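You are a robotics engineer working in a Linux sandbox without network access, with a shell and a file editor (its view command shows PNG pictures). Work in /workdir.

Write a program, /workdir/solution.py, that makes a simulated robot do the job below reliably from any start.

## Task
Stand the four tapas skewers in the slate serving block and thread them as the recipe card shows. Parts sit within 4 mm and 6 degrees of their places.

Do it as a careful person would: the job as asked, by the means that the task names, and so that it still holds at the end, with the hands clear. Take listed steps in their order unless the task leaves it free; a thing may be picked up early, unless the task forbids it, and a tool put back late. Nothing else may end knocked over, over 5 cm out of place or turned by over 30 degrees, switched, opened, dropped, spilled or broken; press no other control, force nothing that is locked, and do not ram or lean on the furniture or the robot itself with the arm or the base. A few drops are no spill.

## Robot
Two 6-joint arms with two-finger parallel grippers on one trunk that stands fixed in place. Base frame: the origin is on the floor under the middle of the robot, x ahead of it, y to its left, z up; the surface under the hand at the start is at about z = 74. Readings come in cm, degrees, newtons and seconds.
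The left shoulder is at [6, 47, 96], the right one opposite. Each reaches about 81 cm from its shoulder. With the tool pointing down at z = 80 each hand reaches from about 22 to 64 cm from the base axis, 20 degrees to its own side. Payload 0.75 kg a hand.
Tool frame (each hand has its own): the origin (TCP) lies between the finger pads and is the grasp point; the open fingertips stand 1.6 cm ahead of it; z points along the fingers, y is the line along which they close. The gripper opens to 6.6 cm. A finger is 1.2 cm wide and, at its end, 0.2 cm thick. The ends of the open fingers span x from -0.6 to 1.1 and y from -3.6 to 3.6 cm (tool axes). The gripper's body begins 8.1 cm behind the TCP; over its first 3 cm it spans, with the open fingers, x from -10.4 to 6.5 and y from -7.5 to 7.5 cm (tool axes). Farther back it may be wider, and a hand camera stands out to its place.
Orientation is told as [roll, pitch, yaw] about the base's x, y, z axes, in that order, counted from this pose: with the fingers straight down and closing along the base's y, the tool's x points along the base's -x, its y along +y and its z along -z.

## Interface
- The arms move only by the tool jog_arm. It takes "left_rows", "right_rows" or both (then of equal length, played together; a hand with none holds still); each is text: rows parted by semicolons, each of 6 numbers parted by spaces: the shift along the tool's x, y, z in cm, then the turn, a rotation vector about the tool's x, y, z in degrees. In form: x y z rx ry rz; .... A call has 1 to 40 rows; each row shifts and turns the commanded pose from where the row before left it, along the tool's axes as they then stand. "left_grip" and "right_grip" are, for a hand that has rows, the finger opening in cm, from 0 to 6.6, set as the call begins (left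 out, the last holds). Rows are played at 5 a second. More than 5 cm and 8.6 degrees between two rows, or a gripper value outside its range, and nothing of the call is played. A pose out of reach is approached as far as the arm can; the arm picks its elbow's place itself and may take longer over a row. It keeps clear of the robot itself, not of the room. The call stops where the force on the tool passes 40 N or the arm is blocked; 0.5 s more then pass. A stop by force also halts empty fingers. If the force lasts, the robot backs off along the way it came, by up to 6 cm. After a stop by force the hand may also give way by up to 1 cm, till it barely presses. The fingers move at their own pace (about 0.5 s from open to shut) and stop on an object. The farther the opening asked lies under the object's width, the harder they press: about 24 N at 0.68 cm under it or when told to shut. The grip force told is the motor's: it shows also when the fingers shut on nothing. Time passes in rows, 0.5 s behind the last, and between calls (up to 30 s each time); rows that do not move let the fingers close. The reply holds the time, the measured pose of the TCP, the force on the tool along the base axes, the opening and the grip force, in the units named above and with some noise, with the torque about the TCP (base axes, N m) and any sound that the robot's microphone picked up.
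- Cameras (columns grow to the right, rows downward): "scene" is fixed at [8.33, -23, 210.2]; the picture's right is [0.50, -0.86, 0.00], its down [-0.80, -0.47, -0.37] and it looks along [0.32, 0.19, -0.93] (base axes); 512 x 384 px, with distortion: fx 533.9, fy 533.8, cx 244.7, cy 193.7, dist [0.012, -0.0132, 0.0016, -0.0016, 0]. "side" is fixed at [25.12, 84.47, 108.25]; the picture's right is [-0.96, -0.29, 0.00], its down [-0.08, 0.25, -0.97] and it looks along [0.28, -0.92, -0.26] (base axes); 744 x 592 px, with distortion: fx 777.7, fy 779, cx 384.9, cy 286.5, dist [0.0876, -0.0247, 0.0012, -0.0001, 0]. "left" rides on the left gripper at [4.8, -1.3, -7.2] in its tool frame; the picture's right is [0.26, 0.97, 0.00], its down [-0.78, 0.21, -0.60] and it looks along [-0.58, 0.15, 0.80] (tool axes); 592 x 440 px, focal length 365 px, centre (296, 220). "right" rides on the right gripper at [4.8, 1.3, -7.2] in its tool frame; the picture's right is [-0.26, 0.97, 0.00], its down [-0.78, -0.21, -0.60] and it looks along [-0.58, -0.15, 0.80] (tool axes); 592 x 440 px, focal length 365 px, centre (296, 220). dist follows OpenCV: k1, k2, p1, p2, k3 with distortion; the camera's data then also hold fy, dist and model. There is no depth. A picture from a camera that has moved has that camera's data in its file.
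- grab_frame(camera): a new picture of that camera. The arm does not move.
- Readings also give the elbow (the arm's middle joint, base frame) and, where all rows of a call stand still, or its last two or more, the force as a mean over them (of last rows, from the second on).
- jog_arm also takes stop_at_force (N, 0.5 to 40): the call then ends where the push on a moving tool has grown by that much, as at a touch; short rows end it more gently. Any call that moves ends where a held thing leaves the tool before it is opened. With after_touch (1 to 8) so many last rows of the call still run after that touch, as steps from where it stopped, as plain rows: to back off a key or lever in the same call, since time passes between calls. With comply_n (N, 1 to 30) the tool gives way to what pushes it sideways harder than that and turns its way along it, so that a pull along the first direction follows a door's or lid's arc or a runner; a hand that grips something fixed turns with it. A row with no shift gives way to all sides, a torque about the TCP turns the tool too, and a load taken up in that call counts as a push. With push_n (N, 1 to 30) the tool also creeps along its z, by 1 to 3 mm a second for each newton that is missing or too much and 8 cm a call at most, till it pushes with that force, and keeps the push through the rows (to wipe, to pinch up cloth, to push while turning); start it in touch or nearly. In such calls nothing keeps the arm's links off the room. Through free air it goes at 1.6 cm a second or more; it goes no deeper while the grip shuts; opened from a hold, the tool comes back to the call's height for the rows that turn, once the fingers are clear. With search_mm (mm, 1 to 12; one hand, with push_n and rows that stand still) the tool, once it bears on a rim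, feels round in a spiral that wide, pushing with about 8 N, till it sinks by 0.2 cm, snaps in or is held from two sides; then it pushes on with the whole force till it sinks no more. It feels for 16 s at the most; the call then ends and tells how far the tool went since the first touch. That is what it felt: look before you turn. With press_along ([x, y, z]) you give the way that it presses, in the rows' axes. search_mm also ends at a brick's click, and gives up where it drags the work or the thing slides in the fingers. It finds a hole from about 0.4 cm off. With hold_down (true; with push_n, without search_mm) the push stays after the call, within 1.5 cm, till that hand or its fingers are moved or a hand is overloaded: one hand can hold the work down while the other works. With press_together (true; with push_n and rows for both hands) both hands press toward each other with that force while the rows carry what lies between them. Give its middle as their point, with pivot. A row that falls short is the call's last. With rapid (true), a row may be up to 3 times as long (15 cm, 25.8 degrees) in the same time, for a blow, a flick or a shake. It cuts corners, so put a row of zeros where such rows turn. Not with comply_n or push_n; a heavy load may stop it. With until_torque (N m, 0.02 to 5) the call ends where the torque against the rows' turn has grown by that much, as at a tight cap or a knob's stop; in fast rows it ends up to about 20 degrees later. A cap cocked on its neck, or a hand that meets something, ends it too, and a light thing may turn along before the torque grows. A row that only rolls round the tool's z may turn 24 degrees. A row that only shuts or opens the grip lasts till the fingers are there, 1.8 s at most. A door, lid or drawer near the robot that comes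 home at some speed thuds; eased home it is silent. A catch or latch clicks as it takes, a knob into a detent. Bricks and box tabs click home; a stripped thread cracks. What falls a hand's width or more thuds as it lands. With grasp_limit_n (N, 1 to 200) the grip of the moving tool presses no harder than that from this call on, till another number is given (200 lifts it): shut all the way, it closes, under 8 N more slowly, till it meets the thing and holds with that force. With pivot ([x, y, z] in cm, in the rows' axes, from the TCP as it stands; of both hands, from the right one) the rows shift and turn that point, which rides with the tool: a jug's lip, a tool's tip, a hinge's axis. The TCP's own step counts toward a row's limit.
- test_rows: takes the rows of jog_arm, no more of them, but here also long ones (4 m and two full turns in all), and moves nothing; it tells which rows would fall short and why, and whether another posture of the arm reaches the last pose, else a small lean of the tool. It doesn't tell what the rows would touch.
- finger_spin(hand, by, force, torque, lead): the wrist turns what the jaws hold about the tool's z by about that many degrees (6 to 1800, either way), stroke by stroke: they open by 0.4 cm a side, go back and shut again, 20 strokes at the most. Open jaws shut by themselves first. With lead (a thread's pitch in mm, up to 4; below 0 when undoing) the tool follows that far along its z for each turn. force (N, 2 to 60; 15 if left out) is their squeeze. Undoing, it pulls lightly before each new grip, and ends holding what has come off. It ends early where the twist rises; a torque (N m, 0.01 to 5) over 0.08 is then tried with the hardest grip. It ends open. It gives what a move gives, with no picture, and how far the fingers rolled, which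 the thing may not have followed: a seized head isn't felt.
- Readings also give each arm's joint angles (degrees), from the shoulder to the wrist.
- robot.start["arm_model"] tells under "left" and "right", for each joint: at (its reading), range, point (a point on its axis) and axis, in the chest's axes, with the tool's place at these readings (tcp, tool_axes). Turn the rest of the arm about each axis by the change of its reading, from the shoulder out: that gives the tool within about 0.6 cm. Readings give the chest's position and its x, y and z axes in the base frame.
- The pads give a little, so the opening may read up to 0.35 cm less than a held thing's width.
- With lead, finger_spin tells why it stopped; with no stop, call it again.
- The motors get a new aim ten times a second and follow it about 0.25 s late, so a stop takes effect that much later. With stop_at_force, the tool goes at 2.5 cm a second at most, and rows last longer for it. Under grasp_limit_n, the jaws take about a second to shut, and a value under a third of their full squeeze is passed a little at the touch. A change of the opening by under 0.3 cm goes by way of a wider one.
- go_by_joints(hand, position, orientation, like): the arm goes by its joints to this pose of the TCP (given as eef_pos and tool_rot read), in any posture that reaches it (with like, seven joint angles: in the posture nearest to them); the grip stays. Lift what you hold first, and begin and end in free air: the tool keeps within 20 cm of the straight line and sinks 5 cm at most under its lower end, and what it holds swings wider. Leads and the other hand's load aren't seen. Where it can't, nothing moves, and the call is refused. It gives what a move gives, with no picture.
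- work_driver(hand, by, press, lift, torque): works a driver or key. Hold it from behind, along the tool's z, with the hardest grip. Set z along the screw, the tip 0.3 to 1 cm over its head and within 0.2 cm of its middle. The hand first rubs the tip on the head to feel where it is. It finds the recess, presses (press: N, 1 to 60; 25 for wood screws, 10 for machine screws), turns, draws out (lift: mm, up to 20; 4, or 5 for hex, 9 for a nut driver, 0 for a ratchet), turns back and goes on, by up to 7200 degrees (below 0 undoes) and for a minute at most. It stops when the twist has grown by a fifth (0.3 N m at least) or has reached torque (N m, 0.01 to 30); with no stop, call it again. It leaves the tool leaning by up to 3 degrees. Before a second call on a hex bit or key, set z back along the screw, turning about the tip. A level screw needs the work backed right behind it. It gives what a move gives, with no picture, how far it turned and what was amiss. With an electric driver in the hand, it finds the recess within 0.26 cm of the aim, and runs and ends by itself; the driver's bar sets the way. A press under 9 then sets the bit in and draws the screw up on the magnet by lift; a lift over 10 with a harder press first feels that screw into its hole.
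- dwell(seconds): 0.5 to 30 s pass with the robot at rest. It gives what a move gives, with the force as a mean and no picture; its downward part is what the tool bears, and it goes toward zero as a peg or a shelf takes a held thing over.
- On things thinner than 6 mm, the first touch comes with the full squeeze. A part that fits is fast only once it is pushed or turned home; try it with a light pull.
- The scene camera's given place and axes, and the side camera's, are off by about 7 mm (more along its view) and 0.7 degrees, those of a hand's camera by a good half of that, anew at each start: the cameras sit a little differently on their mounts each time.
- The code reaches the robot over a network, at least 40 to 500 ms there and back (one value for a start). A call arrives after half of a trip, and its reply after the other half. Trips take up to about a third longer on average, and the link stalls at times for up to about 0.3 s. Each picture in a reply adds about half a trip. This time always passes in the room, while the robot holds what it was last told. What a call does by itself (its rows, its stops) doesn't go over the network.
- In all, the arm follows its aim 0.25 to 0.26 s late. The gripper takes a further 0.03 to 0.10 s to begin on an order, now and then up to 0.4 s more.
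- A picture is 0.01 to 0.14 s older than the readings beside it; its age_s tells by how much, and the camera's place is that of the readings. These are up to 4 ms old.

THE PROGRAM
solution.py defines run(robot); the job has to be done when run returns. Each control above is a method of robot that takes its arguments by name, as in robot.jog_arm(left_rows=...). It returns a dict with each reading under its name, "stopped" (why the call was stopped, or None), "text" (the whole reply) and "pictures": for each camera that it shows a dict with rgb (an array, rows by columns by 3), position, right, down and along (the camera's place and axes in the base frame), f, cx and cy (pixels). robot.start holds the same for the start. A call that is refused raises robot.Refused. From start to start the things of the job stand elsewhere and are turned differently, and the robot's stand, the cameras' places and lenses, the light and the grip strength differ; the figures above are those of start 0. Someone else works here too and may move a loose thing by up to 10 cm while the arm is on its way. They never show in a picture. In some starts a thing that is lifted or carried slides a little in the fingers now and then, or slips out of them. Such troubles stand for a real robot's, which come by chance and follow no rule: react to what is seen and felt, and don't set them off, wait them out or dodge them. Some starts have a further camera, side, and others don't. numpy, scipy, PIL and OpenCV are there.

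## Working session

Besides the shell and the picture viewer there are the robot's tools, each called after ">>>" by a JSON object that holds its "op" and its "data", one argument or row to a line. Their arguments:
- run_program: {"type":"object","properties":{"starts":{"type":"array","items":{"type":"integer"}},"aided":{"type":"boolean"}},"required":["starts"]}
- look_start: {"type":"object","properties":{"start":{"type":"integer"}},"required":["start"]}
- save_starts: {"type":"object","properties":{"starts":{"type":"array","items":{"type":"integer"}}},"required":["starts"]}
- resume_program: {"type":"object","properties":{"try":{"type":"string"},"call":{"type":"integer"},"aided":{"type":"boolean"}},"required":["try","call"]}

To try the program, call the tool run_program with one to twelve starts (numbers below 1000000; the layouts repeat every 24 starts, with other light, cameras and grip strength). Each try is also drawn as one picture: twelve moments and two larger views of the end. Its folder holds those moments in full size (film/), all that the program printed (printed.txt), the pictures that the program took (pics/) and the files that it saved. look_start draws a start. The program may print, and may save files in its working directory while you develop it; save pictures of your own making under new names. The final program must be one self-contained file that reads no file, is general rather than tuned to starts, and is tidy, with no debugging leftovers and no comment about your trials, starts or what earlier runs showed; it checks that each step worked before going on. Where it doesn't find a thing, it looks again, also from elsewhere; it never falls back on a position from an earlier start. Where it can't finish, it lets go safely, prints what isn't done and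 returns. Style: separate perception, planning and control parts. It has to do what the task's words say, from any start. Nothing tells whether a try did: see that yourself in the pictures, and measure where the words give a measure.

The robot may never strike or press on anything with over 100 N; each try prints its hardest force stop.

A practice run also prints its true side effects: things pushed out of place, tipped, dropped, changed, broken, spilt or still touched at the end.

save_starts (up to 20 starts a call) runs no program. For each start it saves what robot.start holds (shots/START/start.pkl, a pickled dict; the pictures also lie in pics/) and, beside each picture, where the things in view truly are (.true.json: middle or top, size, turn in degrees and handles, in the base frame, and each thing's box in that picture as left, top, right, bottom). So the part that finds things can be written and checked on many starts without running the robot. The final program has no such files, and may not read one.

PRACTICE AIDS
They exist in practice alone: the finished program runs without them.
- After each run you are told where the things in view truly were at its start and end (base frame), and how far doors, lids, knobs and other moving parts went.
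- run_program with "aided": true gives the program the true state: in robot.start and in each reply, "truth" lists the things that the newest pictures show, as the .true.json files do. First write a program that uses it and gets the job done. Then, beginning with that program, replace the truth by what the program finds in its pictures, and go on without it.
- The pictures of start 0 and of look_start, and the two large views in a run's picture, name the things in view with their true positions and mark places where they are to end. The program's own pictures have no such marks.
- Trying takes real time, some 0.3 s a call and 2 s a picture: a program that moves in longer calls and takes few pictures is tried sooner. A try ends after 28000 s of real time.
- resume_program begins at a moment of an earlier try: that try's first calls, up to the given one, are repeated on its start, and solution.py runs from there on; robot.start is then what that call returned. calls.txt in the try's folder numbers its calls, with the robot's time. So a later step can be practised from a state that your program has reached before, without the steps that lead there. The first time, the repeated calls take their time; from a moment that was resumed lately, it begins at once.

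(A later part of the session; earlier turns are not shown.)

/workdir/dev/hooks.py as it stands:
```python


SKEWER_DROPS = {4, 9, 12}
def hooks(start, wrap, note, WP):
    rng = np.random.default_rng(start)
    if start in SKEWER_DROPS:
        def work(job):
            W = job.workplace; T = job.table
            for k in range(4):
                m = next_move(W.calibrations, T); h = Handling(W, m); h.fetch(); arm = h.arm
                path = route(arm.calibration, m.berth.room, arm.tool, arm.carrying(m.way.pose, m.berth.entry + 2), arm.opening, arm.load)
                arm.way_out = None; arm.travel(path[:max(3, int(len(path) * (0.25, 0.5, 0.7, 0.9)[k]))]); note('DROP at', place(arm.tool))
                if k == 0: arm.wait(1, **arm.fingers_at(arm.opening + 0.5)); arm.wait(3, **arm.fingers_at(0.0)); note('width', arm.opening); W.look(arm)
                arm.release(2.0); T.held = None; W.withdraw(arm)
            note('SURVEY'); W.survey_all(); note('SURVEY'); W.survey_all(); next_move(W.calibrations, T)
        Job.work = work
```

```bash
cd /workdir; sed -i '/rng = np.random.default_rng(start)/d' dev/hooks.py; cat src/10_geometry.py src/20_models.py
```

```text
import copy
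import itertools
from collections import Counter, namedtuple

import cv2
import numpy as np
from scipy.spatial import ConvexHull, KDTree
from scipy.spatial.transform import Rotation

# =============================================================================
# Geometry: rigid frames (4 x 4 matrices; cm and radians) and the arm's linkage
# =============================================================================

UP = np.array([0.0, 0.0, 1.0])
HANDS = ("left", "right")
TOOL_DOWN = np.diag([-1.0, 1.0, -1.0])
SHOULDER = {"left": np.array([6.0, 47.0, 96.0]), "right": np.array([6.0, -47.0, 96.0])}
UPPER_ARM = np.array([5.955, 0.0, 30.0])
FOREARM = 30.0
HAND_LENGTH = 19.974
LINK_TO_TOOL = np.array([[0.0, 0.0, 1.0], [0.0, 1.0, 0.0], [-1.0, 0.0, 0.0]])


def unit(v):
    v = np.asarray(v, float)
    return v / np.maximum(np.linalg.norm(v, axis=-1, keepdims=True), 1e-12)


def excess(value, scale):
    return (np.maximum(value, 0.0) / scale) ** 2


def about(axis, angle):
    """Rotation matrices about coordinate axis 0, 1 or 2."""
    angle = np.asarray(angle, float)
    i, j = (axis + 1) % 3, (axis + 2) % 3
    matrix = np.zeros(angle.shape + (3, 3))
    matrix[..., axis, axis] = 1.0
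    matrix[..., i, i] = matrix[..., j, j] = np.cos(angle)
    matrix[..., j, i] = np.sin(angle)
    matrix[..., i, j] = -np.sin(angle)
    return matrix


def turn(vector):
    return Rotation.from_rotvec(vector).as_matrix()


def turn_vector(matrix):
    return Rotation.from_matrix(matrix).as_rotvec()


def turn_between(a, b):
    """The smallest rotation that takes direction a to direction b."""
    axis = np.cross(a, b)
    return turn(unit(axis) * np.arctan2(np.linalg.norm(axis), np.dot(a, b)))


def frame(position=(0.0, 0.0, 0.0), rotation=np.eye(3)):
    position, rotation = np.asarray(position, float), np.asarray(rotation, float)
    pose = np.zeros(np.broadcast_shapes(position.shape[:-1], rotation.shape[:-2]) + (4, 4))
    pose[..., :3, :3], pose[..., :3, 3], pose[..., 3, 3] = rotation, position, 1.0
    return pose


def place(pose):
    return pose[..., :3, 3]


def axes(pose):
    return pose[..., :3, :3]


def inverse(pose):
    back = np.swapaxes(axes(pose), -1, -2)
    return frame(-(back @ place(pose)[..., None])[..., 0], back)


def carry(pose, points):
    """Points given in a frame (or in each of several), expressed outside it."""
    return points @ np.swapaxes(axes(pose), -1, -2) + place(pose)[..., None, :]


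def shifted(pose, offset):
    return frame(place(pose) + offset, axes(pose))


def nudge(twist):
    """The frame for a small turn (first three numbers) and shift (last three)."""
    return frame(twist[..., 3:], turn(twist[..., :3]))


def twist_of(pose):
    return np.concatenate([turn_vector(axes(pose)), place(pose)], axis=-1)


def between(start, end, fractions):
    """Poses on the straight way from start to end."""
    fractions = np.asarray(fractions, float)[:, None]
    swing = turn_vector(axes(end) @ axes(start).T)
    return frame(place(start) + fractions * (place(end) - place(start)), turn(fractions * swing) @ axes(start))


def gap(a, b):
    """Distance and angle between two poses."""
    return np.linalg.norm(place(a) - place(b)), np.linalg.norm(turn_vector(axes(a).T @ axes(b)))


def heading_of(vector):
    return np.arctan2(vector[..., 1], vector[..., 0])


def tilt_of(pose):
    """Angle between a frame's z axis and the vertical, whichever end is up."""
    return np.arccos(np.clip(np.abs(pose[..., 2, 2]), 0.0, 1.0))


def leaning(heading, lean, bank):
    """Tool axes with the fingers leaning from straight down toward a heading, and banked to one side."""
    return about(2, heading) @ about(0, bank) @ about(1, -lean) @ TOOL_DOWN


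def pose_from_reading(position, angles):
    return frame(position, Rotation.from_euler("xyz", angles, degrees=True).as_matrix() @ TOOL_DOWN)


def reading_angles(pose):
    return Rotation.from_matrix(axes(pose) @ TOOL_DOWN).as_euler("xyz", degrees=True)


def linkage(hand, joints):
    """Elbow, wrist, the forearm's axes and the tool's pose for given joint angles."""
    upper = about(2, joints[..., 0]) @ about(1, joints[..., 1])
    elbow = SHOULDER[hand] + upper @ UPPER_ARM
    fore = upper @ about(1, joints[..., 2])
    wrist = elbow + FOREARM * fore[..., 0]
    last = fore @ about(0, joints[..., 3]) @ about(1, joints[..., 4]) @ about(0, joints[..., 5])
    return elbow, wrist, fore, frame(wrist + HAND_LENGTH * last[..., 0], last @ LINK_TO_TOOL)


def forward(hand, joints):
    return linkage(hand, joints)[3]


def wrist_offset(hand, pose):
    return place(pose) - HAND_LENGTH * pose[..., :3, 2] - SHOULDER[hand]


def backward(hand, pose):
    """Joint angles (elbow up) for a tool pose; the arm is stretched where it is out of reach."""
    wrist = wrist_offset(hand, pose)
    span, upper = np.linalg.norm(wrist, axis=-1), np.linalg.norm(UPPER_ARM)
    waist = heading_of(wrist)
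    rise = np.arcsin(wrist[..., 2] / span)
    at_shoulder = np.arccos(np.clip((upper**2 + span**2 - FOREARM**2) / (2 * upper * span), -1, 1))
    at_wrist = np.arccos(np.clip((FOREARM**2 + span**2 - upper**2) / (2 * FOREARM * span), -1, 1))
    shoulder = np.arctan2(UPPER_ARM[2], UPPER_ARM[0]) - rise - at_shoulder
    droop = at_wrist - rise
    rest = np.swapaxes(about(2, waist) @ about(1, droop), -1, -2) @ axes(pose) @ LINK_TO_TOOL.T
    return np.stack([waist, shoulder, droop - shoulder, np.arctan2(rest[..., 1, 0], -rest[..., 2, 0]),
                     np.arccos(np.clip(rest[..., 0, 0], -1, 1)), np.arctan2(rest[..., 0, 1], rest[..., 0, 2])], -1)


def gravity_load(hand, joints):
    """The weight's torque on each joint, as a share of what it is with the arm stretched."""
    elbow, wrist, fore, tool = linkage(hand, joints)
    across = fore[..., 1]
    wrist_across = (fore @ about(0, joints[..., 3]))[..., 1]
    hand_mass = wrist + 0.45 * (place(tool) - wrist)
    fore_mass = 0.5 * (elbow + wrist)

    def torque(axis, pivot, mass_place):
        return np.sum(np.cross(mass_place - pivot, -UP) * axis, -1)

    base = SHOULDER[hand]
    load = np.zeros(joints.shape)
    load[..., 1] = (0.4 * torque(across, base, elbow) + 0.75 * torque(across, base, fore_mass)
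                    + torque(across, base, hand_mass)) / 115.0
    load[..., 2] = (0.75 * torque(across, elbow, fore_mass) + torque(across, elbow, hand_mass)) / 50.0
    load[..., 3] = torque(fore[..., 0], wrist, hand_mass) / 9.0
    load[..., 4] = torque(wrist_across, wrist, hand_mass) / 9.0
    return load


class Convex:
    """A convex body given by its corners."""

    def __init__(self, corners):
        self.corners = np.asarray(corners, float)
        planes = np.unique(ConvexHull(self.corners).equations.round(5), axis=0)
        self.normals, self.offsets = planes[:, :3], planes[:, 3]

    def distance(self, points):
        """A lower bound on the distance from the body; negative inside."""
        heights = self.normals @ points.reshape(-1, 3).T + self.offsets[:, None]
        return heights.max(0).reshape(points.shape[:-1])

    def cuts(self, eye, points, margin=0.0):
        """Whether the sight lines from an eye to points pass through the body."""
        start = eye @ self.normals.T + self.offsets - margin
        slope = (points - eye) @ self.normals.T
        slope = np.where(np.abs(slope) < 1e-9, 1e-9, slope)
        crossing = -start / slope
        enters = np.where(slope < 0, crossing, 0.0).max(-1)
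        leaves = np.where(slope > 0, crossing, 1.0).min(-1)
        return enters < leaves


def box_corners(x, y, z):
    return np.array(list(itertools.product(x, y, z)), float)




# =============================================================================
# Models: the recipe, the things on the table and the gripper
# =============================================================================

TABLE = 74.0
# The card's steps 2 to 5: one layer after another, each from the leftmost hole to the rightmost.
RECIPE = (("skewer", "skewer", "skewer", "skewer"),
          ("chorizo", "gherkin", "chorizo", "gherkin"),
          ("manchego", "onion", "manchego", "onion"),
          ("olive", "tomato", "olive", "tomato"))
PIECES = ("chorizo", "gherkin", "manchego", "onion", "olive", "tomato")
SLABS = ("card", "block", "rack", "board")
BLOCK_HOLES = (-9.0, -3.0, 3.0, 9.0)
RACK_HOLES = (-6.3, -2.1, 2.1, 6.3)
# Heights on a skewer count from the middle of its collar.
PEG_END, PEG_MIDDLE, COLLAR_TOP, SKEWER_TIP = -3.0, -2.1, 1.0, 9.2
COLLAR_IN_BLOCK, COLLAR_IN_RACK = 4.4, 3.8
BORE, POINT_LENGTH = 0.39, 1.7


def ring(radius, height=0.0, count=32):
    angles = np.arange(count) * 2 * np.pi / count
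    return np.stack([radius * np.cos(angles), radius * np.sin(angles), np.full(count, height)], -1)


def square(half, height, rounding):
    """Corners of a square with rounded corners."""
    quarter = ring(rounding, height, 16)[:5] + [half - rounding, half - rounding, 0.0]
    return np.concatenate([quarter @ about(2, k * np.pi / 2).T for k in range(4)])


def turned(profile, count=32):
    return np.concatenate([ring(radius, height, count) for radius, height in profile])


def spread(starts, ends, spacing):
    """Evenly spaced points on line segments, and the segment that each lies on."""
    counts = np.maximum(1, np.round(np.linalg.norm(ends - starts, axis=1) / spacing)).astype(int)
    owner = np.repeat(np.arange(len(starts)), counts)
    fraction = (np.arange(len(owner)) - np.repeat(np.cumsum(counts) - counts, counts) + 0.5) / counts[owner]
    return starts[owner] + fraction[:, None] * (ends - starts)[owner], owner


def mesh_edges(corners):
    """The edges of a convex body: their two ends and the normals of the faces on either side."""
    hull = ConvexHull(corners)
    face, slot = np.nonzero(hull.neighbors > np.arange(len(hull.simplices))[:, None])
    first, second = hull.equations[face, :3], hull.equations[hull.neighbors[face, slot], :3]
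    bent = np.sum(first * second, 1) < 0.9999
    starts, ends = corners[hull.simplices[face, (slot + 1) % 3]], corners[hull.simplices[face, (slot + 2) % 3]]
    return starts[bent], ends[bent], first[bent], second[bent]


class Shape:
    """A kind of thing: its convex parts, and points on the edges that can show in a picture.

    Marks are closed lines on a face (a bore's rim, a brass ring), each with that face's normal.
    """

    def __init__(self, name, parts, marks=(), spacing=0.12, creased=False):
        self.name, self.spacing = name, spacing
        self.parts = [Convex(corners) for corners in parts]
        self.corners = np.concatenate(parts)
        self.half = np.abs(self.corners).max(0)
        self.extent = np.linalg.norm(self.corners, axis=1).max()
        lines = [mesh_edges(corners) for corners in parts]
        lines += [(loop, np.roll(loop, -1, 0)) + (np.tile(normal, (len(loop), 1)),) * 2 for loop, normal in marks]
        starts, ends, first, second = (np.concatenate(column) for column in zip(*lines))
        source = np.repeat(np.arange(len(lines)), [len(line[0]) for line in lines])
        self.points, owner = spread(starts, ends, spacing)
        self.tangents, self.first, self.second = unit(ends - starts)[owner], first[owner], second[owner]
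        self.part = source[owner]
        self.marked = self.part >= len(parts)
        self.sharp = self.marked | (creased & (self.part == 0) & (np.sum(self.first * self.second, 1) < 0.7))
        self.skin = self.points[np.unique(np.round(self.points / 0.7), axis=0, return_index=True)[1]]
        self.beads = np.array([[0.0, 0.0, 0.0, self.extent]] if len(parts) == 1 else
                              [[0.0, 0.0, height, 0.7] for height in np.arange(PEG_END + 0.5, SKEWER_TIP)])


def bored(name, corners, rim):
    """A piece of food with a bore along its z axis."""
    top = corners[:, 2].max()
    return Shape(name, [corners], [(rim + top * UP, UP), (rim[::-1] - top * UP, -UP)])


def barrel(name, *profile):
    """A round piece, given by radii and heights from its middle to either end."""
    return bored(name, turned(sorted({(radius, side * height) for radius, height in profile for side in (-1, 1)})), ring(BORE))


def slab(name, length, width, height, marks=()):
    corners = box_corners((-length / 2, length / 2), (-width / 2, width / 2), (0.0, height))
    return Shape(name, [corners], marks, spacing=0.4, creased=True)


SHAPES = {shape.name: shape for shape in (
    barrel("chorizo", (1.5, 0.53), (1.42, 0.65)),
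    barrel("gherkin", (1.2, 0.78), (1.11, 0.9)),
    barrel("onion", (1.1, 0.0), (1.075, 0.33), (1.005, 0.62), (0.895, 0.83), (0.715, 0.95)),
    barrel("tomato", (1.4, 0.0), (1.35, 0.42), (1.25, 0.78), (1.1, 1.04), (0.89, 1.2)),
    barrel("olive", (1.0, 0.0), (0.985, 0.42), (0.925, 0.78), (0.845, 1.04), (0.67, 1.2)),
    bored("manchego", np.concatenate([square(half, side * height, half - 0.735) for side in (-1, 1)
                                      for half, height in ((1.035, 0.89), (0.945, 1.0))]), square(BORE, 0.0, 0.08)),
    Shape("skewer", [turned([(0.64, -0.96), (0.69, -0.91), (0.69, 0.91), (0.64, 0.96)]),
                     turned([(0.15, COLLAR_TOP), (0.15, SKEWER_TIP - 0.7), (0.02, SKEWER_TIP)], 16),
                     turned([(0.31, PEG_END), (0.405, PEG_END + 0.15), (0.405, -0.96)], 16)]),
    Shape("point", [turned([(0.15, -0.3), (0.15, 1.0), (0.02, POINT_LENGTH)], 16)]),
    slab("block", 26.0, 8.0, 3.4, [(ring(0.77, 3.4) + [along, 0.0, 0.0], UP) for along in BLOCK_HOLES]),
    slab("rack", 16.8, 4.0, 2.3),
    slab("board", 19.0, 14.0, 1.2),
    Shape("card", [box_corners((0.0, 0.3), (-21.0, 21.0), (0.0, 29.7)) @ about(1, np.radians(30)).T],
          spacing=0.7, creased=True))}


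class Thing:
    """Something on the table or in a hand, where it is believed to be."""

    def __init__(self, name, pose):
        self.name, self.shape, self.pose = name, SHAPES[name], pose
        self.put_aside, self.failed_picks = False, []

    def bodies(self):
        return [(part, self.pose) for part in self.shape.parts]


# The finger on the tool's +y side, with y counted from its pad at the tip.
FINGER = np.array([[0.8, 0.0, 1.66], [-0.17, 0.0, 1.66], [0.8, 0.22, 1.66], [-0.17, 0.22, 1.66],
                   [1.9, 0.55, -4.0], [-2.2, 0.55, -4.0], [1.9, 2.62, -4.0], [-2.2, 2.62, -4.0]])
FINGER_ROOT = np.concatenate([box_corners((-2.45, 2.45), (0.8, 2.6), (-8.1, -4.25)),
                              box_corners((-2.1, 2.1), (3.0,), (-8.1, -4.4))])
# Stretches of the finger's outline as its hand's camera sees it, and the way that is outward there.
FINGER_OUTLINE = (((0.603, -0.002, 1.658), (0.023, -0.006, 1.652), (0.0, -1.0, 1.0), 8),
                  ((-0.252, 0.014, 1.424), (-1.992, 0.495, -3.435), (0.0, -1.0, 0.0), 30),
                  ((0.845, 0.315, 1.427), (1.371, 1.407, -1.136), (1.0, 0.0, 0.3), 24))
FINGER_BODIES = (Convex(FINGER), Convex(FINGER_ROOT))
# The fingers' rail, the hand camera, the bracket opposite it and the wrist.
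PALM = (Convex(box_corners((-3.0, 3.0), (-7.6, 7.6), (-10.7, -7.8))),
        Convex([(x, y, z) for x, z in ((3.0, -8.5), (5.4, -6.8), (6.5, -8.1), (5.2, -9.2)) for y in (-2.4, 2.4)]),
        Convex(np.concatenate([box_corners((-10.5, -3.0), (-2.8, 2.8), (-13.5, -9.3)),
                               box_corners((-12.2,), (-2.8, 2.8), (-13.5, -11.0))])),
        Convex(box_corners((-4.5, 4.5), (-5.0, 5.0), (-23.0, -10.0))))
LIMB = Convex(box_corners((-4.0, 34.0), (-5.0, 5.0), (-5.0, 5.0)))
PEDESTAL = Convex(box_corners((-30.0, 17.7), (-80.0, 80.0), (0.0, 83.7)))
WIDEST = 6.6


def finger_frames(opening):
    """Where each finger is in the tool's frame; the second is the first one's mirror image."""
    return [frame((0.0, side * opening / 2, 0.0), np.diag([1.0, side, 1.0])) for side in (1.0, -1.0)]


def finger_bodies(tool, opening):
    return [(body, tool @ finger) for finger in finger_frames(opening) for body in FINGER_BODIES]


def arm_bodies(hand, joints, opening):
    elbow, _, fore, tool = linkage(hand, joints)
    upper = frame(SHOULDER[hand], turn_between(fore[:, 0], unit(elbow - SHOULDER[hand])) @ fore)
    return [(LIMB, upper), (LIMB, frame(elbow, fore))] + [(body, tool) for body in PALM] + finger_bodies(tool, opening)
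```

```bash
cd /workdir; cat src/30_views.py src/32_fitting.py src/35_calibration.py
```

```text
# =============================================================================
# Perception: pictures, colours and edges
# =============================================================================

# Each colour is a stroke in the plane of log(red / green) and log(green / blue), counted from the
# table's wood: its two ends, its width, and the range of log brightness.
COLOURS = {"wood": ((-0.04, -0.05), (0.05, 0.1), 0.04, (-1.4, 0.5)),
           "block": ((-0.22, -0.37), (-0.04, -0.14), 0.06, (-1.8, 0.05)),
           "rack": ((0.15, -0.2), (0.35, 0.0), 0.08, (-2.0, -0.45)),
           "board": ((-0.2, -0.3), (-0.1, -0.15), 0.06, (-0.3, 0.9)),
           "card": ((-0.2, -0.3), (-0.08, -0.15), 0.06, (-0.2, 0.9)),
           "skewer": ((0.0, 0.0), (0.12, 0.2), 0.08, (-1.4, 0.6)),
           "onion": ((-0.2, -0.3), (-0.06, -0.06), 0.05, (-1.0, 0.9)),
           "manchego": ((-0.11, 0.05), (0.04, 0.45), 0.05, (-1.2, 0.8)),
           "olive": ((-0.2, 0.25), (-0.13, 0.8), 0.06, (-1.7, 0.5)),
           "gherkin": ((-0.22, 0.05), (-0.36, 0.45), 0.07, (-2.2, 0.6)),
           "chorizo": ((0.4, -0.22), (0.9, 0.05), 0.12, (-2.6, -0.1)),
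           "tomato": ((0.95, -0.05), (1.35, 0.5), 0.14, (-2.6, -0.1))}
TONES = np.array([[0.0, 1.0, 0.0], [1.0, -1.0, 1.0], [0.0, 0.0, -1.0]], np.float32)
OPPONENTS = np.array([[0.35, 1.0, 0.7], [0.5, -1.0, 0.7], [0.15, 0.0, -1.4]], np.float32)


def tones(rgb):
    """Log brightness, log(red / green) and log(green / blue)."""
    return np.log(np.asarray(rgb, np.float32) + 6.0) @ TONES


def likeness(tone, name):
    """From 0 to 1: how well tones, counted from the wood's, fit a thing's colour."""
    start, end, width, (darkest, brightest) = COLOURS[name]
    stroke = np.subtract(end, start, dtype=np.float32)
    hue = tone[..., 1:] - np.float32(start)
    hue = hue - np.clip(hue @ stroke / (stroke @ stroke), 0.0, 1.0)[..., None] * stroke
    light = tone[..., 0] - np.clip(tone[..., 0], darkest, brightest)
    return np.exp(-0.5 * (np.sum(hue * hue, -1) / width**2 + (light / 0.15) ** 2))


def commonest(tone):
    """The tone that most of the given ones gather round."""
    centre = np.median(tone, axis=0)
    for width in (0.15, 0.1, 0.07, 0.05):
        distance = np.linalg.norm(tone[:, 1:] - centre[1:], axis=1)
        centre = np.median(tone[distance <= max(width, np.percentile(distance, 10))], axis=0)
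    return centre


def camera_pose(picture):
    left, _, right = np.linalg.svd(np.column_stack([picture["right"], picture["down"], picture["along"]]))
    return frame(picture["position"], left @ right)


class View:
    """One picture, with its lens, the camera's pose and the bodies of the robot that are in the way."""

    def __init__(self, picture):
        self.rgb = cv2.GaussianBlur(np.ascontiguousarray(picture["rgb"]), (0, 0), 0.6)
        self.size = np.array(self.rgb.shape[1::-1])
        self.focal = np.array([picture["f"], picture.get("fy", picture["f"])])
        self.centre = np.array([picture["cx"], picture["cy"]]) - 0.5
        self.radial = picture.get("dist", (0.0, 0.0))[:2]
        self.pose = camera_pose(picture)
        self.wood = np.zeros(3, np.float32)
        self.screens = []
        self.joints = self.tool = self.opening = None

    def pixels(self, local):
        """Pixels of points in the camera's frame."""
        flat = np.clip(local[..., :2] / np.maximum(local[..., 2:], 1e-3), -3.0, 3.0)
        away = np.minimum(np.sum(flat * flat, -1, keepdims=True), 1.0)
        pixels = flat * (1.0 + self.radial[0] * away + self.radial[1] * away**2) * self.focal + self.centre
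        return np.where(local[..., 2:] > 1.0, pixels, -1000.0)

    def project(self, points):
        return self.pixels((points - place(self.pose)) @ axes(self.pose))

    def scale(self, point):
        """Pixels to the centimetre at a point."""
        return self.focal[0] / max(2.0, (point - place(self.pose)) @ self.pose[:3, 2])

    def within(self, pixels, border=3.0):
        return np.all((pixels > border) & (pixels < self.size - 1 - border), -1)

    def shows(self, points, bodies=(), margin=0.15):
        """Whether points are in the picture, with neither the robot nor the given bodies before them."""
        seen = self.within(self.project(points))
        for group, beyond in ((self.screens, abs(margin)), (bodies, margin)):
            for body, pose in group:
                if seen.any():
                    local = (np.vstack([place(self.pose), points[seen]]) - place(pose)) @ axes(pose)
                    seen[seen] = ~body.cuts(local[0], local[1:], beyond)
        return seen

    def sample(self, pixels, image=None):
        """The colours (or another image's values) at any array of pixels."""
        image = self.rgb if image is None else image
        count = pixels[..., 0].size
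        grid = np.zeros((count // 1024 + 1, 1024, 2), np.float32)
        grid.reshape(-1, 2)[:count] = pixels.reshape(-1, 2)
        values = cv2.remap(image, grid, None, cv2.INTER_LINEAR, borderMode=cv2.BORDER_REPLICATE)
        values = values.reshape((-1,) + image.shape[2:])[:count]
        return values.reshape(pixels.shape[:-1] + image.shape[2:]).astype(np.float32)

    def tone(self, pixels):
        return tones(self.sample(pixels)) - self.wood

    def contrast(self, pixels, normals):
        """The strength of an edge at each pixel, across the given normals."""
        ahead, behind = self.sample(pixels + 1.2 * normals), self.sample(pixels - 1.2 * normals)
        return np.linalg.norm((ahead - behind) @ OPPONENTS, axis=-1) / (0.25 * (ahead + behind).max(-1) + 15.0)

    def find_edges(self, pixels, normals, reach):
        """The offset of the clearest edge near each pixel along its normal, and that edge's strength."""
        step = 0.5 if reach <= 6 else 1.0
        offsets = np.arange(-reach - 3 * step, reach + 3.1 * step, step)
        across = pixels[:, None] + offsets[:, None] * normals[:, None]
        along = (normals[:, ::-1] * [1.0, -1.0])[:, None]
        profile = sum(self.sample(across + side * along) for side in (-1.5, 0.0, 1.5)) / 3.0
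        change = (profile[:, 4:] + profile[:, 3:-1] - profile[:, 1:-3] - profile[:, :-4]) @ OPPONENTS
        slope = np.linalg.norm(change, axis=-1) * 0.4 / step
        strength = slope / (0.5 * profile[:, 2:-2].max(-1) + 15.0)
        offsets = offsets[3:-3]
        peaks = (slope[:, 1:-1] >= slope[:, :-2]) & (slope[:, 1:-1] > slope[:, 2:])
        merit = peaks * np.sqrt(strength[:, 1:-1]) * np.exp(-0.7 * (offsets / reach) ** 2)
        rows, best = np.arange(len(pixels)), merit.argmax(1)
        before, top, after = (slope[rows, best + k] for k in range(3))
        fraction = np.clip(0.5 * (before - after) / np.minimum(before - 2 * top + after, -1e-6), -0.5, 0.5)
        return offsets[best] + step * fraction, strength[rows, best + 1] * peaks[rows, best]


Outline = namedtuple("Outline", "points pixels normals zooms outer marked")
Sighting = namedtuple("Sighting", "points pixels normals weights")
FAINTEST_EDGE = 0.06


def outline(shape, pose, view, bodies=()):
    """Points of a thing (in its own frame) that should show as edges, with their pixels and normals.

    The zoom of a point tells how much nearer to the camera it is than the thing's origin.
    """
    seen_from = inverse(view.pose) @ pose
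    eye = place(inverse(seen_from))
    sight = unit(eye - shape.points)
    first, second = np.sum(shape.first * sight, 1), np.sum(shape.second * sight, 1)
    outer = (first > 0) != (second > 0)
    index = np.flatnonzero(outer | (shape.sharp & (np.minimum(first, second) > 0.17)))
    pixels = view.pixels(carry(seen_from, shape.points[index]))
    inside = view.within(pixels)
    index, pixels = index[inside], pixels[inside]
    if len(index):
        cells = np.floor(pixels / max(2.0, shape.spacing * view.scale(place(pose))))
        index = index[np.unique(cells @ [1.0, 1000.0], return_index=True)[1]]
        index = index[view.shows(carry(pose, shape.points[index]), bodies, 0.07)]
    for number, part in enumerate(shape.parts if len(shape.parts) > 1 else ()):
        index = index[(shape.part[index] == number) | ~part.cuts(eye, shape.points[index], 0.04)]
    across = np.cross(shape.tangents[index], sight[index])
    outward = shape.first[index] * np.abs(second[index, None]) + shape.second[index] * np.abs(first[index, None])
    across = np.where(outer[index, None], outward, across)
    local = carry(seen_from, shape.points[index])
    return Outline(shape.points[index], view.pixels(local), unit(across @ axes(seen_from)[:2].T),
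                   np.clip(seen_from[2, 3] / local[:, 2:], 1.0, 4.0), outer[index], shape.marked[index])


def sight_edges(view, lines, reach, shift=(0.0, 0.0)):
    """Where the edges of an outline are found in the picture."""
    pixels = lines.pixels + shift
    offsets, strength = view.find_edges(pixels, lines.normals * lines.zooms, reach)
    weights = np.clip((strength - FAINTEST_EDGE) / (2 * FAINTEST_EDGE), 0.0, 1.0)
    return Sighting(lines.points, pixels + offsets[:, None] * lines.normals * lines.zooms,
                    lines.normals / lines.zooms, weights)


def misses(view, seen_from, sighting):
    """Pixels by which a thing, posed so in the camera's frame, misses its sighted edges."""
    return np.sum((view.pixels(carry(seen_from, sighting.points)) - sighting.pixels) * sighting.normals, -1)


def settle(residuals, start, spread, weights, softness, rounds=3):
    """Robust least squares about a start that is known to within the given spreads.

    The function for the residuals takes a stack of parameter vectors.
    """
    values, steps = np.array(start, float), 1e-4 * np.eye(len(start))
    for _ in range(rounds):
        probes = residuals(np.vstack([values, values + steps]))
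        slopes = (probes[1:] - probes[0]) / 1e-4
        trust = weights / (1.0 + (probes[0] / softness) ** 2) / softness**2
        normal = (slopes * trust) @ slopes.T + np.diag(1.0 / spread**2)
        values -= np.linalg.solve(normal, slopes @ (trust * probes[0]) + values / spread**2)
    return values


# =============================================================================
# Perception: fitting a thing's pose to pictures
# =============================================================================

Fit = namedtuple("Fit", "pose edges colour")


def leeway(tilt, yaw, sideways, height):
    """How far a pose may be off: turns in degrees and shifts in cm."""
    return np.array([*np.radians([tilt, tilt, yaw]), sideways, sideways, height]) + 1e-4


def best_shift(view, thing, lines, reach):
    """The shift in the picture, up to a reach in pixels, at which an outline fits best."""
    some = slice(None, None, max(1, len(lines.pixels) // 60))
    pixels, normals, outer = lines.pixels[some], lines.normals[some], lines.outer[some]
    depth = np.clip(0.25 * view.scale(place(thing.pose)), 2.0, 5.0) * normals[outer]
    shift, step = np.zeros(2), max(1.0, reach / 10)
    while step >= 0.7:
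        steps = np.arange(-(reach // step), reach // step + 1) * step
        shifts = shift + np.stack(np.meshgrid(steps, steps), -1).reshape(-1, 2)
        at = pixels + shifts[:, None]
        seen = view.within(at)
        contrast = view.contrast(at, normals * max(1.0, step / 2.5))
        merit = np.mean(contrast / (contrast + 2 * FAINTEST_EDGE) * seen, 1)
        if outer.any() and thing.name != "skewer":
            wide = depth * max(1.0, step / 3)
            inside, outside = (likeness(view.tone(at[:, outer] + side * wide), thing.name) for side in (-1, 1))
            merit += 0.6 * np.mean((inside - outside) * seen[:, outer], 1)
        shift, reach, step = shifts[merit.argmax()], step, step / 2
    return shift


def edges_shown(thing, view, lines, shift=(0.0, 0.0)):
    """From 0 to 1 for each point of an outline: whether the picture has an edge there."""
    offsets, strength = view.find_edges(lines.pixels + shift, lines.normals * lines.zooms, 3)
    tolerance = max(1.0, 0.05 * view.scale(place(thing.pose)))
    return np.clip(strength / FAINTEST_EDGE - 1.0, 0.0, 1.0) * np.exp(-0.5 * (offsets / tolerance) ** 2)


def colour_shown(thing, view, lines, shift):
    """From 0 to 1 for each point of an outline: whether the thing's colour lies inside it."""
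    depth = np.clip(0.3 * view.scale(place(thing.pose)), 2.0, 8.0)
    return likeness(view.tone((lines.pixels + shift - depth * lines.normals)[lines.outer]), thing.name)


def agreement(thing, view, bodies=()):
    """The share of a thing's expected edges that a view shows; 0 if too few are in sight."""
    lines = outline(thing.shape, thing.pose, view, bodies)
    return np.mean(edges_shown(thing, view, lines)) if len(lines.points) >= 8 else 0.0


def fit(thing, views, spread, search=0.0, bodies=(), slack=0.03, pivot=None, reaches=(0.25, 0.14, 0.08)):
    """The pose near a thing's believed one that best fits the edges in some views.

    The spread tells how far the belief may be off in the pivot's frame, the search how far to look
    for the thing in each picture and the slack how far each camera may be off, both in cm.
    """
    pivot = frame(place(thing.pose)) if pivot is None else pivot
    relative = inverse(pivot) @ thing.pose
    trial, shifts = Thing(thing.name, thing.pose), {}
    for view in views:
        lines = outline(thing.shape, thing.pose, view, bodies)
        if len(lines.points) >= 10:
            reach = search * view.scale(place(thing.pose))
            shifts[view] = best_shift(view, thing, lines, reach) if search else np.zeros(2)
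    slack = np.broadcast_to(slack, len(views))[[view in shifts for view in views]]
    views = list(shifts)
    if not views:
        return Fit(thing.pose, 0.0, 0.0)
    scales = np.array([view.scale(place(thing.pose)) for view in views])
    spread = np.concatenate([spread, np.repeat(0.4 + slack * scales, 2)])
    values = np.zeros(len(spread))
    for reach in reaches:
        sightings = [sight_edges(view, outline(thing.shape, trial.pose, view, bodies), max(2.0, reach * scale),
                                 shifts[view]) for view, scale in zip(views, scales)]
        if not values.any():
            values[6:] = np.concatenate(list(shifts.values()))

        def residuals(probe):
            pose = pivot @ nudge(probe[:, :6]) @ relative
            return np.concatenate([misses(view, inverse(view.pose) @ pose, sighting)
                                   + probe[:, 6 + 2 * k:8 + 2 * k] @ sighting.normals.T
                                   for k, (view, sighting) in enumerate(zip(views, sightings))], -1)

        weights = np.concatenate([0.3 * sighting.weights for sighting in sightings])
        values = settle(residuals, values, spread, weights, max(0.6, 0.3 * reach * scales.mean()))
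        trial.pose = pivot @ nudge(values[:6]) @ relative
        shifts = dict(zip(views, values[6:].reshape(-1, 2)))
    shown = [(view, outline(thing.shape, trial.pose, view, bodies)) for view in views]
    edges = np.concatenate([edges_shown(trial, view, lines, shifts[view]) for view, lines in shown])
    colour = np.concatenate([colour_shown(trial, view, lines, shifts[view]) for view, lines in shown])
    return Fit(trial.pose, edges.sum() / (len(edges) + 3), colour.sum() / (len(colour) + 1))


# =============================================================================
# Perception: where the tools and their cameras truly are
# =============================================================================

class Calibration:
    """How an arm's readings relate to the true poses of its tool and its camera.

    The errors are six joint offsets, the give of four joints under the arm's weight, a shift of the
    shoulder, and a turn and a shift of the camera on its mount.
    """

    SPREAD = np.concatenate([np.radians([0.8] * 3 + [2.5] * 3 + [0.6] * 4), [0.3] * 3,
                             np.radians([0.35] * 3), [0.25, 0.25, 0.7]])
    MOUNT = slice(13, 19)

    def __init__(self, hand, nominal_mount, lens):
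        self.hand, self.nominal_mount, self.lens = hand, nominal_mount, lens
        self.errors = np.zeros(len(self.SPREAD))
        self.wood = np.zeros(3, np.float32)

    def deflection(self, joints, errors):
        give = np.zeros(errors.shape[:-1] + (6,))
        give[..., 1:5] = errors[..., 6:10]
        return errors[..., :6] + give * gravity_load(self.hand, joints)

    def tool(self, joints, errors=None):
        errors = self.errors if errors is None else errors
        return shifted(forward(self.hand, joints + self.deflection(joints, errors)), errors[..., 10:13])

    def mount(self, errors=None):
        return self.nominal_mount @ nudge((self.errors if errors is None else errors)[..., self.MOUNT])

    def joints_for(self, tool):
        """The joint readings at which the tool truly has a pose."""
        true = backward(self.hand, shifted(tool, -self.errors[10:13]))
        return true - self.deflection(true - self.errors[:6], self.errors)

    def span(self, tool):
        """How far the wrist is from the shoulder at a tool pose."""
        return np.linalg.norm(wrist_offset(self.hand, shifted(tool, -self.errors[10:13])), axis=-1)

    def view(self, picture, joints, opening):
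        view = View(picture)
        view.joints, view.opening = joints, opening
        return self.situate(view)

    def situate(self, view):
        """Puts a view of this hand's camera where it truly was."""
        view.tool, view.wood = self.tool(view.joints), self.wood
        view.pose, view.screens = view.tool @ self.mount(), finger_bodies(view.tool, view.opening)
        return view


def table_tone(views):
    """The tone of the table's wood in one camera's views."""
    spots = np.stack(np.meshgrid(np.arange(24.0, 70.0), np.arange(-45.0, 45.0), [TABLE]), -1).reshape(-1, 3)
    return commonest(np.concatenate([tones(view.sample(view.project(spots[view.shows(spots, margin=0.8)])))
                                     for view in views]))


def sight_fingers(calibration, views):
    """Finds the fingers' outline, which stays put while the table moves behind it, and fits the mount to it."""
    view = views[0]
    steady = np.percentile([other.rgb[..., 0] for other in views], 75, axis=0).astype(np.float32)
    stretches = [(np.linspace(start, end, count), np.tile(np.subtract(end, start), (count, 1)),
                  np.tile(outward, (count, 1))) for start, end, outward, count in FINGER_OUTLINE]
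    points, tangents, outward = (np.concatenate(column) for column in zip(*stretches))
    fingers = finger_frames(view.opening)
    points = np.concatenate([carry(finger, points) for finger in fingers])
    tangents, outward = (np.concatenate([ways @ axes(finger) for finger in fingers]) for ways in (tangents, outward))
    errors, sighting = np.zeros(6), None
    for reach in (45, 25, 10, 5, 3):
        seen_from = inverse(calibration.nominal_mount @ nudge(errors))
        local = carry(seen_from, points)
        across = np.cross(tangents @ axes(seen_from).T, local)
        normals = unit(across[:, :2] * np.sign(np.sum(across * (outward @ axes(seen_from).T), 1))[:, None])
        offsets = np.arange(-reach - 2.0, reach + 2.1, 0.25)
        pixels = view.pixels(local)[:, None] + offsets[:, None] * normals[:, None]
        profile = view.sample(pixels, steady)
        rise = (profile[:, 8:] - profile[:, :-8]) * (profile[:, :-8] < 0.6 * np.median(steady[:120]))
        rise = cv2.GaussianBlur(rise * view.within(pixels[:, 4:-4]), (9, 1), 2.0)
        found = pixels[np.arange(len(points)), rise.argmax(1) + 4]
        sighting = Sighting(points, found, normals, 1.0 * (rise.max(1) > 12.0))
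        errors = settle(lambda trial: misses(view, inverse(calibration.nominal_mount @ nudge(trial)), sighting),
                        errors, Calibration.SPREAD[Calibration.MOUNT], 0.2 * sighting.weights, max(0.5, reach / 6), 6)
    calibration.errors[Calibration.MOUNT] = errors
    return sighting


def flat_nudge(values):
    """The frame for a shift along the table and a turn about the vertical."""
    return frame(values * [1.0, 1.0, 0.0], about(2, values[..., 2]))


def adjust(calibrations, block, views, fingers, sightings, softness):
    """Fits the arms' errors and the block's pose to the sightings of the block and of the fingers."""
    count, origin = len(Calibration.SPREAD), block.pose

    def residuals(trial):
        pose, rows = origin @ flat_nudge(trial[:, :3]), []
        for number, hand in enumerate(HANDS):
            errors = trial[:, 3 + number * count:][:, :count]
            mount = calibrations[hand].mount(errors)
            rows.append(misses(views[hand][0], inverse(mount), fingers[hand]))
            for view, sighting in sightings[hand]:
                camera = calibrations[hand].tool(view.joints, errors) @ mount
                rows.append(misses(view, inverse(camera) @ pose, sighting))
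        return np.concatenate(rows, -1)

    weights = np.concatenate([part for hand in HANDS for part in
                              [3.0 * fingers[hand].weights] + [sighting.weights for _, sighting in sightings[hand]]])
    start = np.concatenate([np.zeros(3)] + [calibrations[hand].errors for hand in HANDS])
    spread = np.concatenate([[3.0, 3.0, 0.1], Calibration.SPREAD, Calibration.SPREAD])
    values = settle(residuals, start, spread, 0.1 * weights, softness, 5)
    block.pose = origin @ flat_nudge(values[:3])
    for number, hand in enumerate(HANDS):
        calibrations[hand].errors = values[3 + number * count:][:count]
        for view in views[hand]:
            calibrations[hand].situate(view)


def calibrate(calibrations, block, views):
    """Calibrates both arms on their views of the block. Returns the share of its edges that fit, by hand."""
    fingers = {}
    for hand in HANDS:
        calibrations[hand].errors[:] = 0.0
        calibrations[hand].wood = table_tone(views[hand])
        fingers[hand] = sight_fingers(calibrations[hand], views[hand])
        for view in views[hand]:
            calibrations[hand].situate(view)
    for search, reach in ((70, 12), (30, 8), (0, 6), (0, 3), (0, 2)):
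        sightings = {hand: [] for hand in HANDS}
        for hand, view in ((hand, view) for hand in HANDS for view in views[hand]):
            lines = outline(block.shape, block.pose, view)
            if len(lines.points) > 30:
                shift = best_shift(view, block, lines, search) if search else (0.0, 0.0)
                sightings[hand].append((view, sight_edges(view, lines, reach, shift)))
        adjust(calibrations, block, views, fingers, sightings, reach / 4)
    return {hand: np.median([agreement(block, view) for view in views[hand]]) for hand in HANDS}
```

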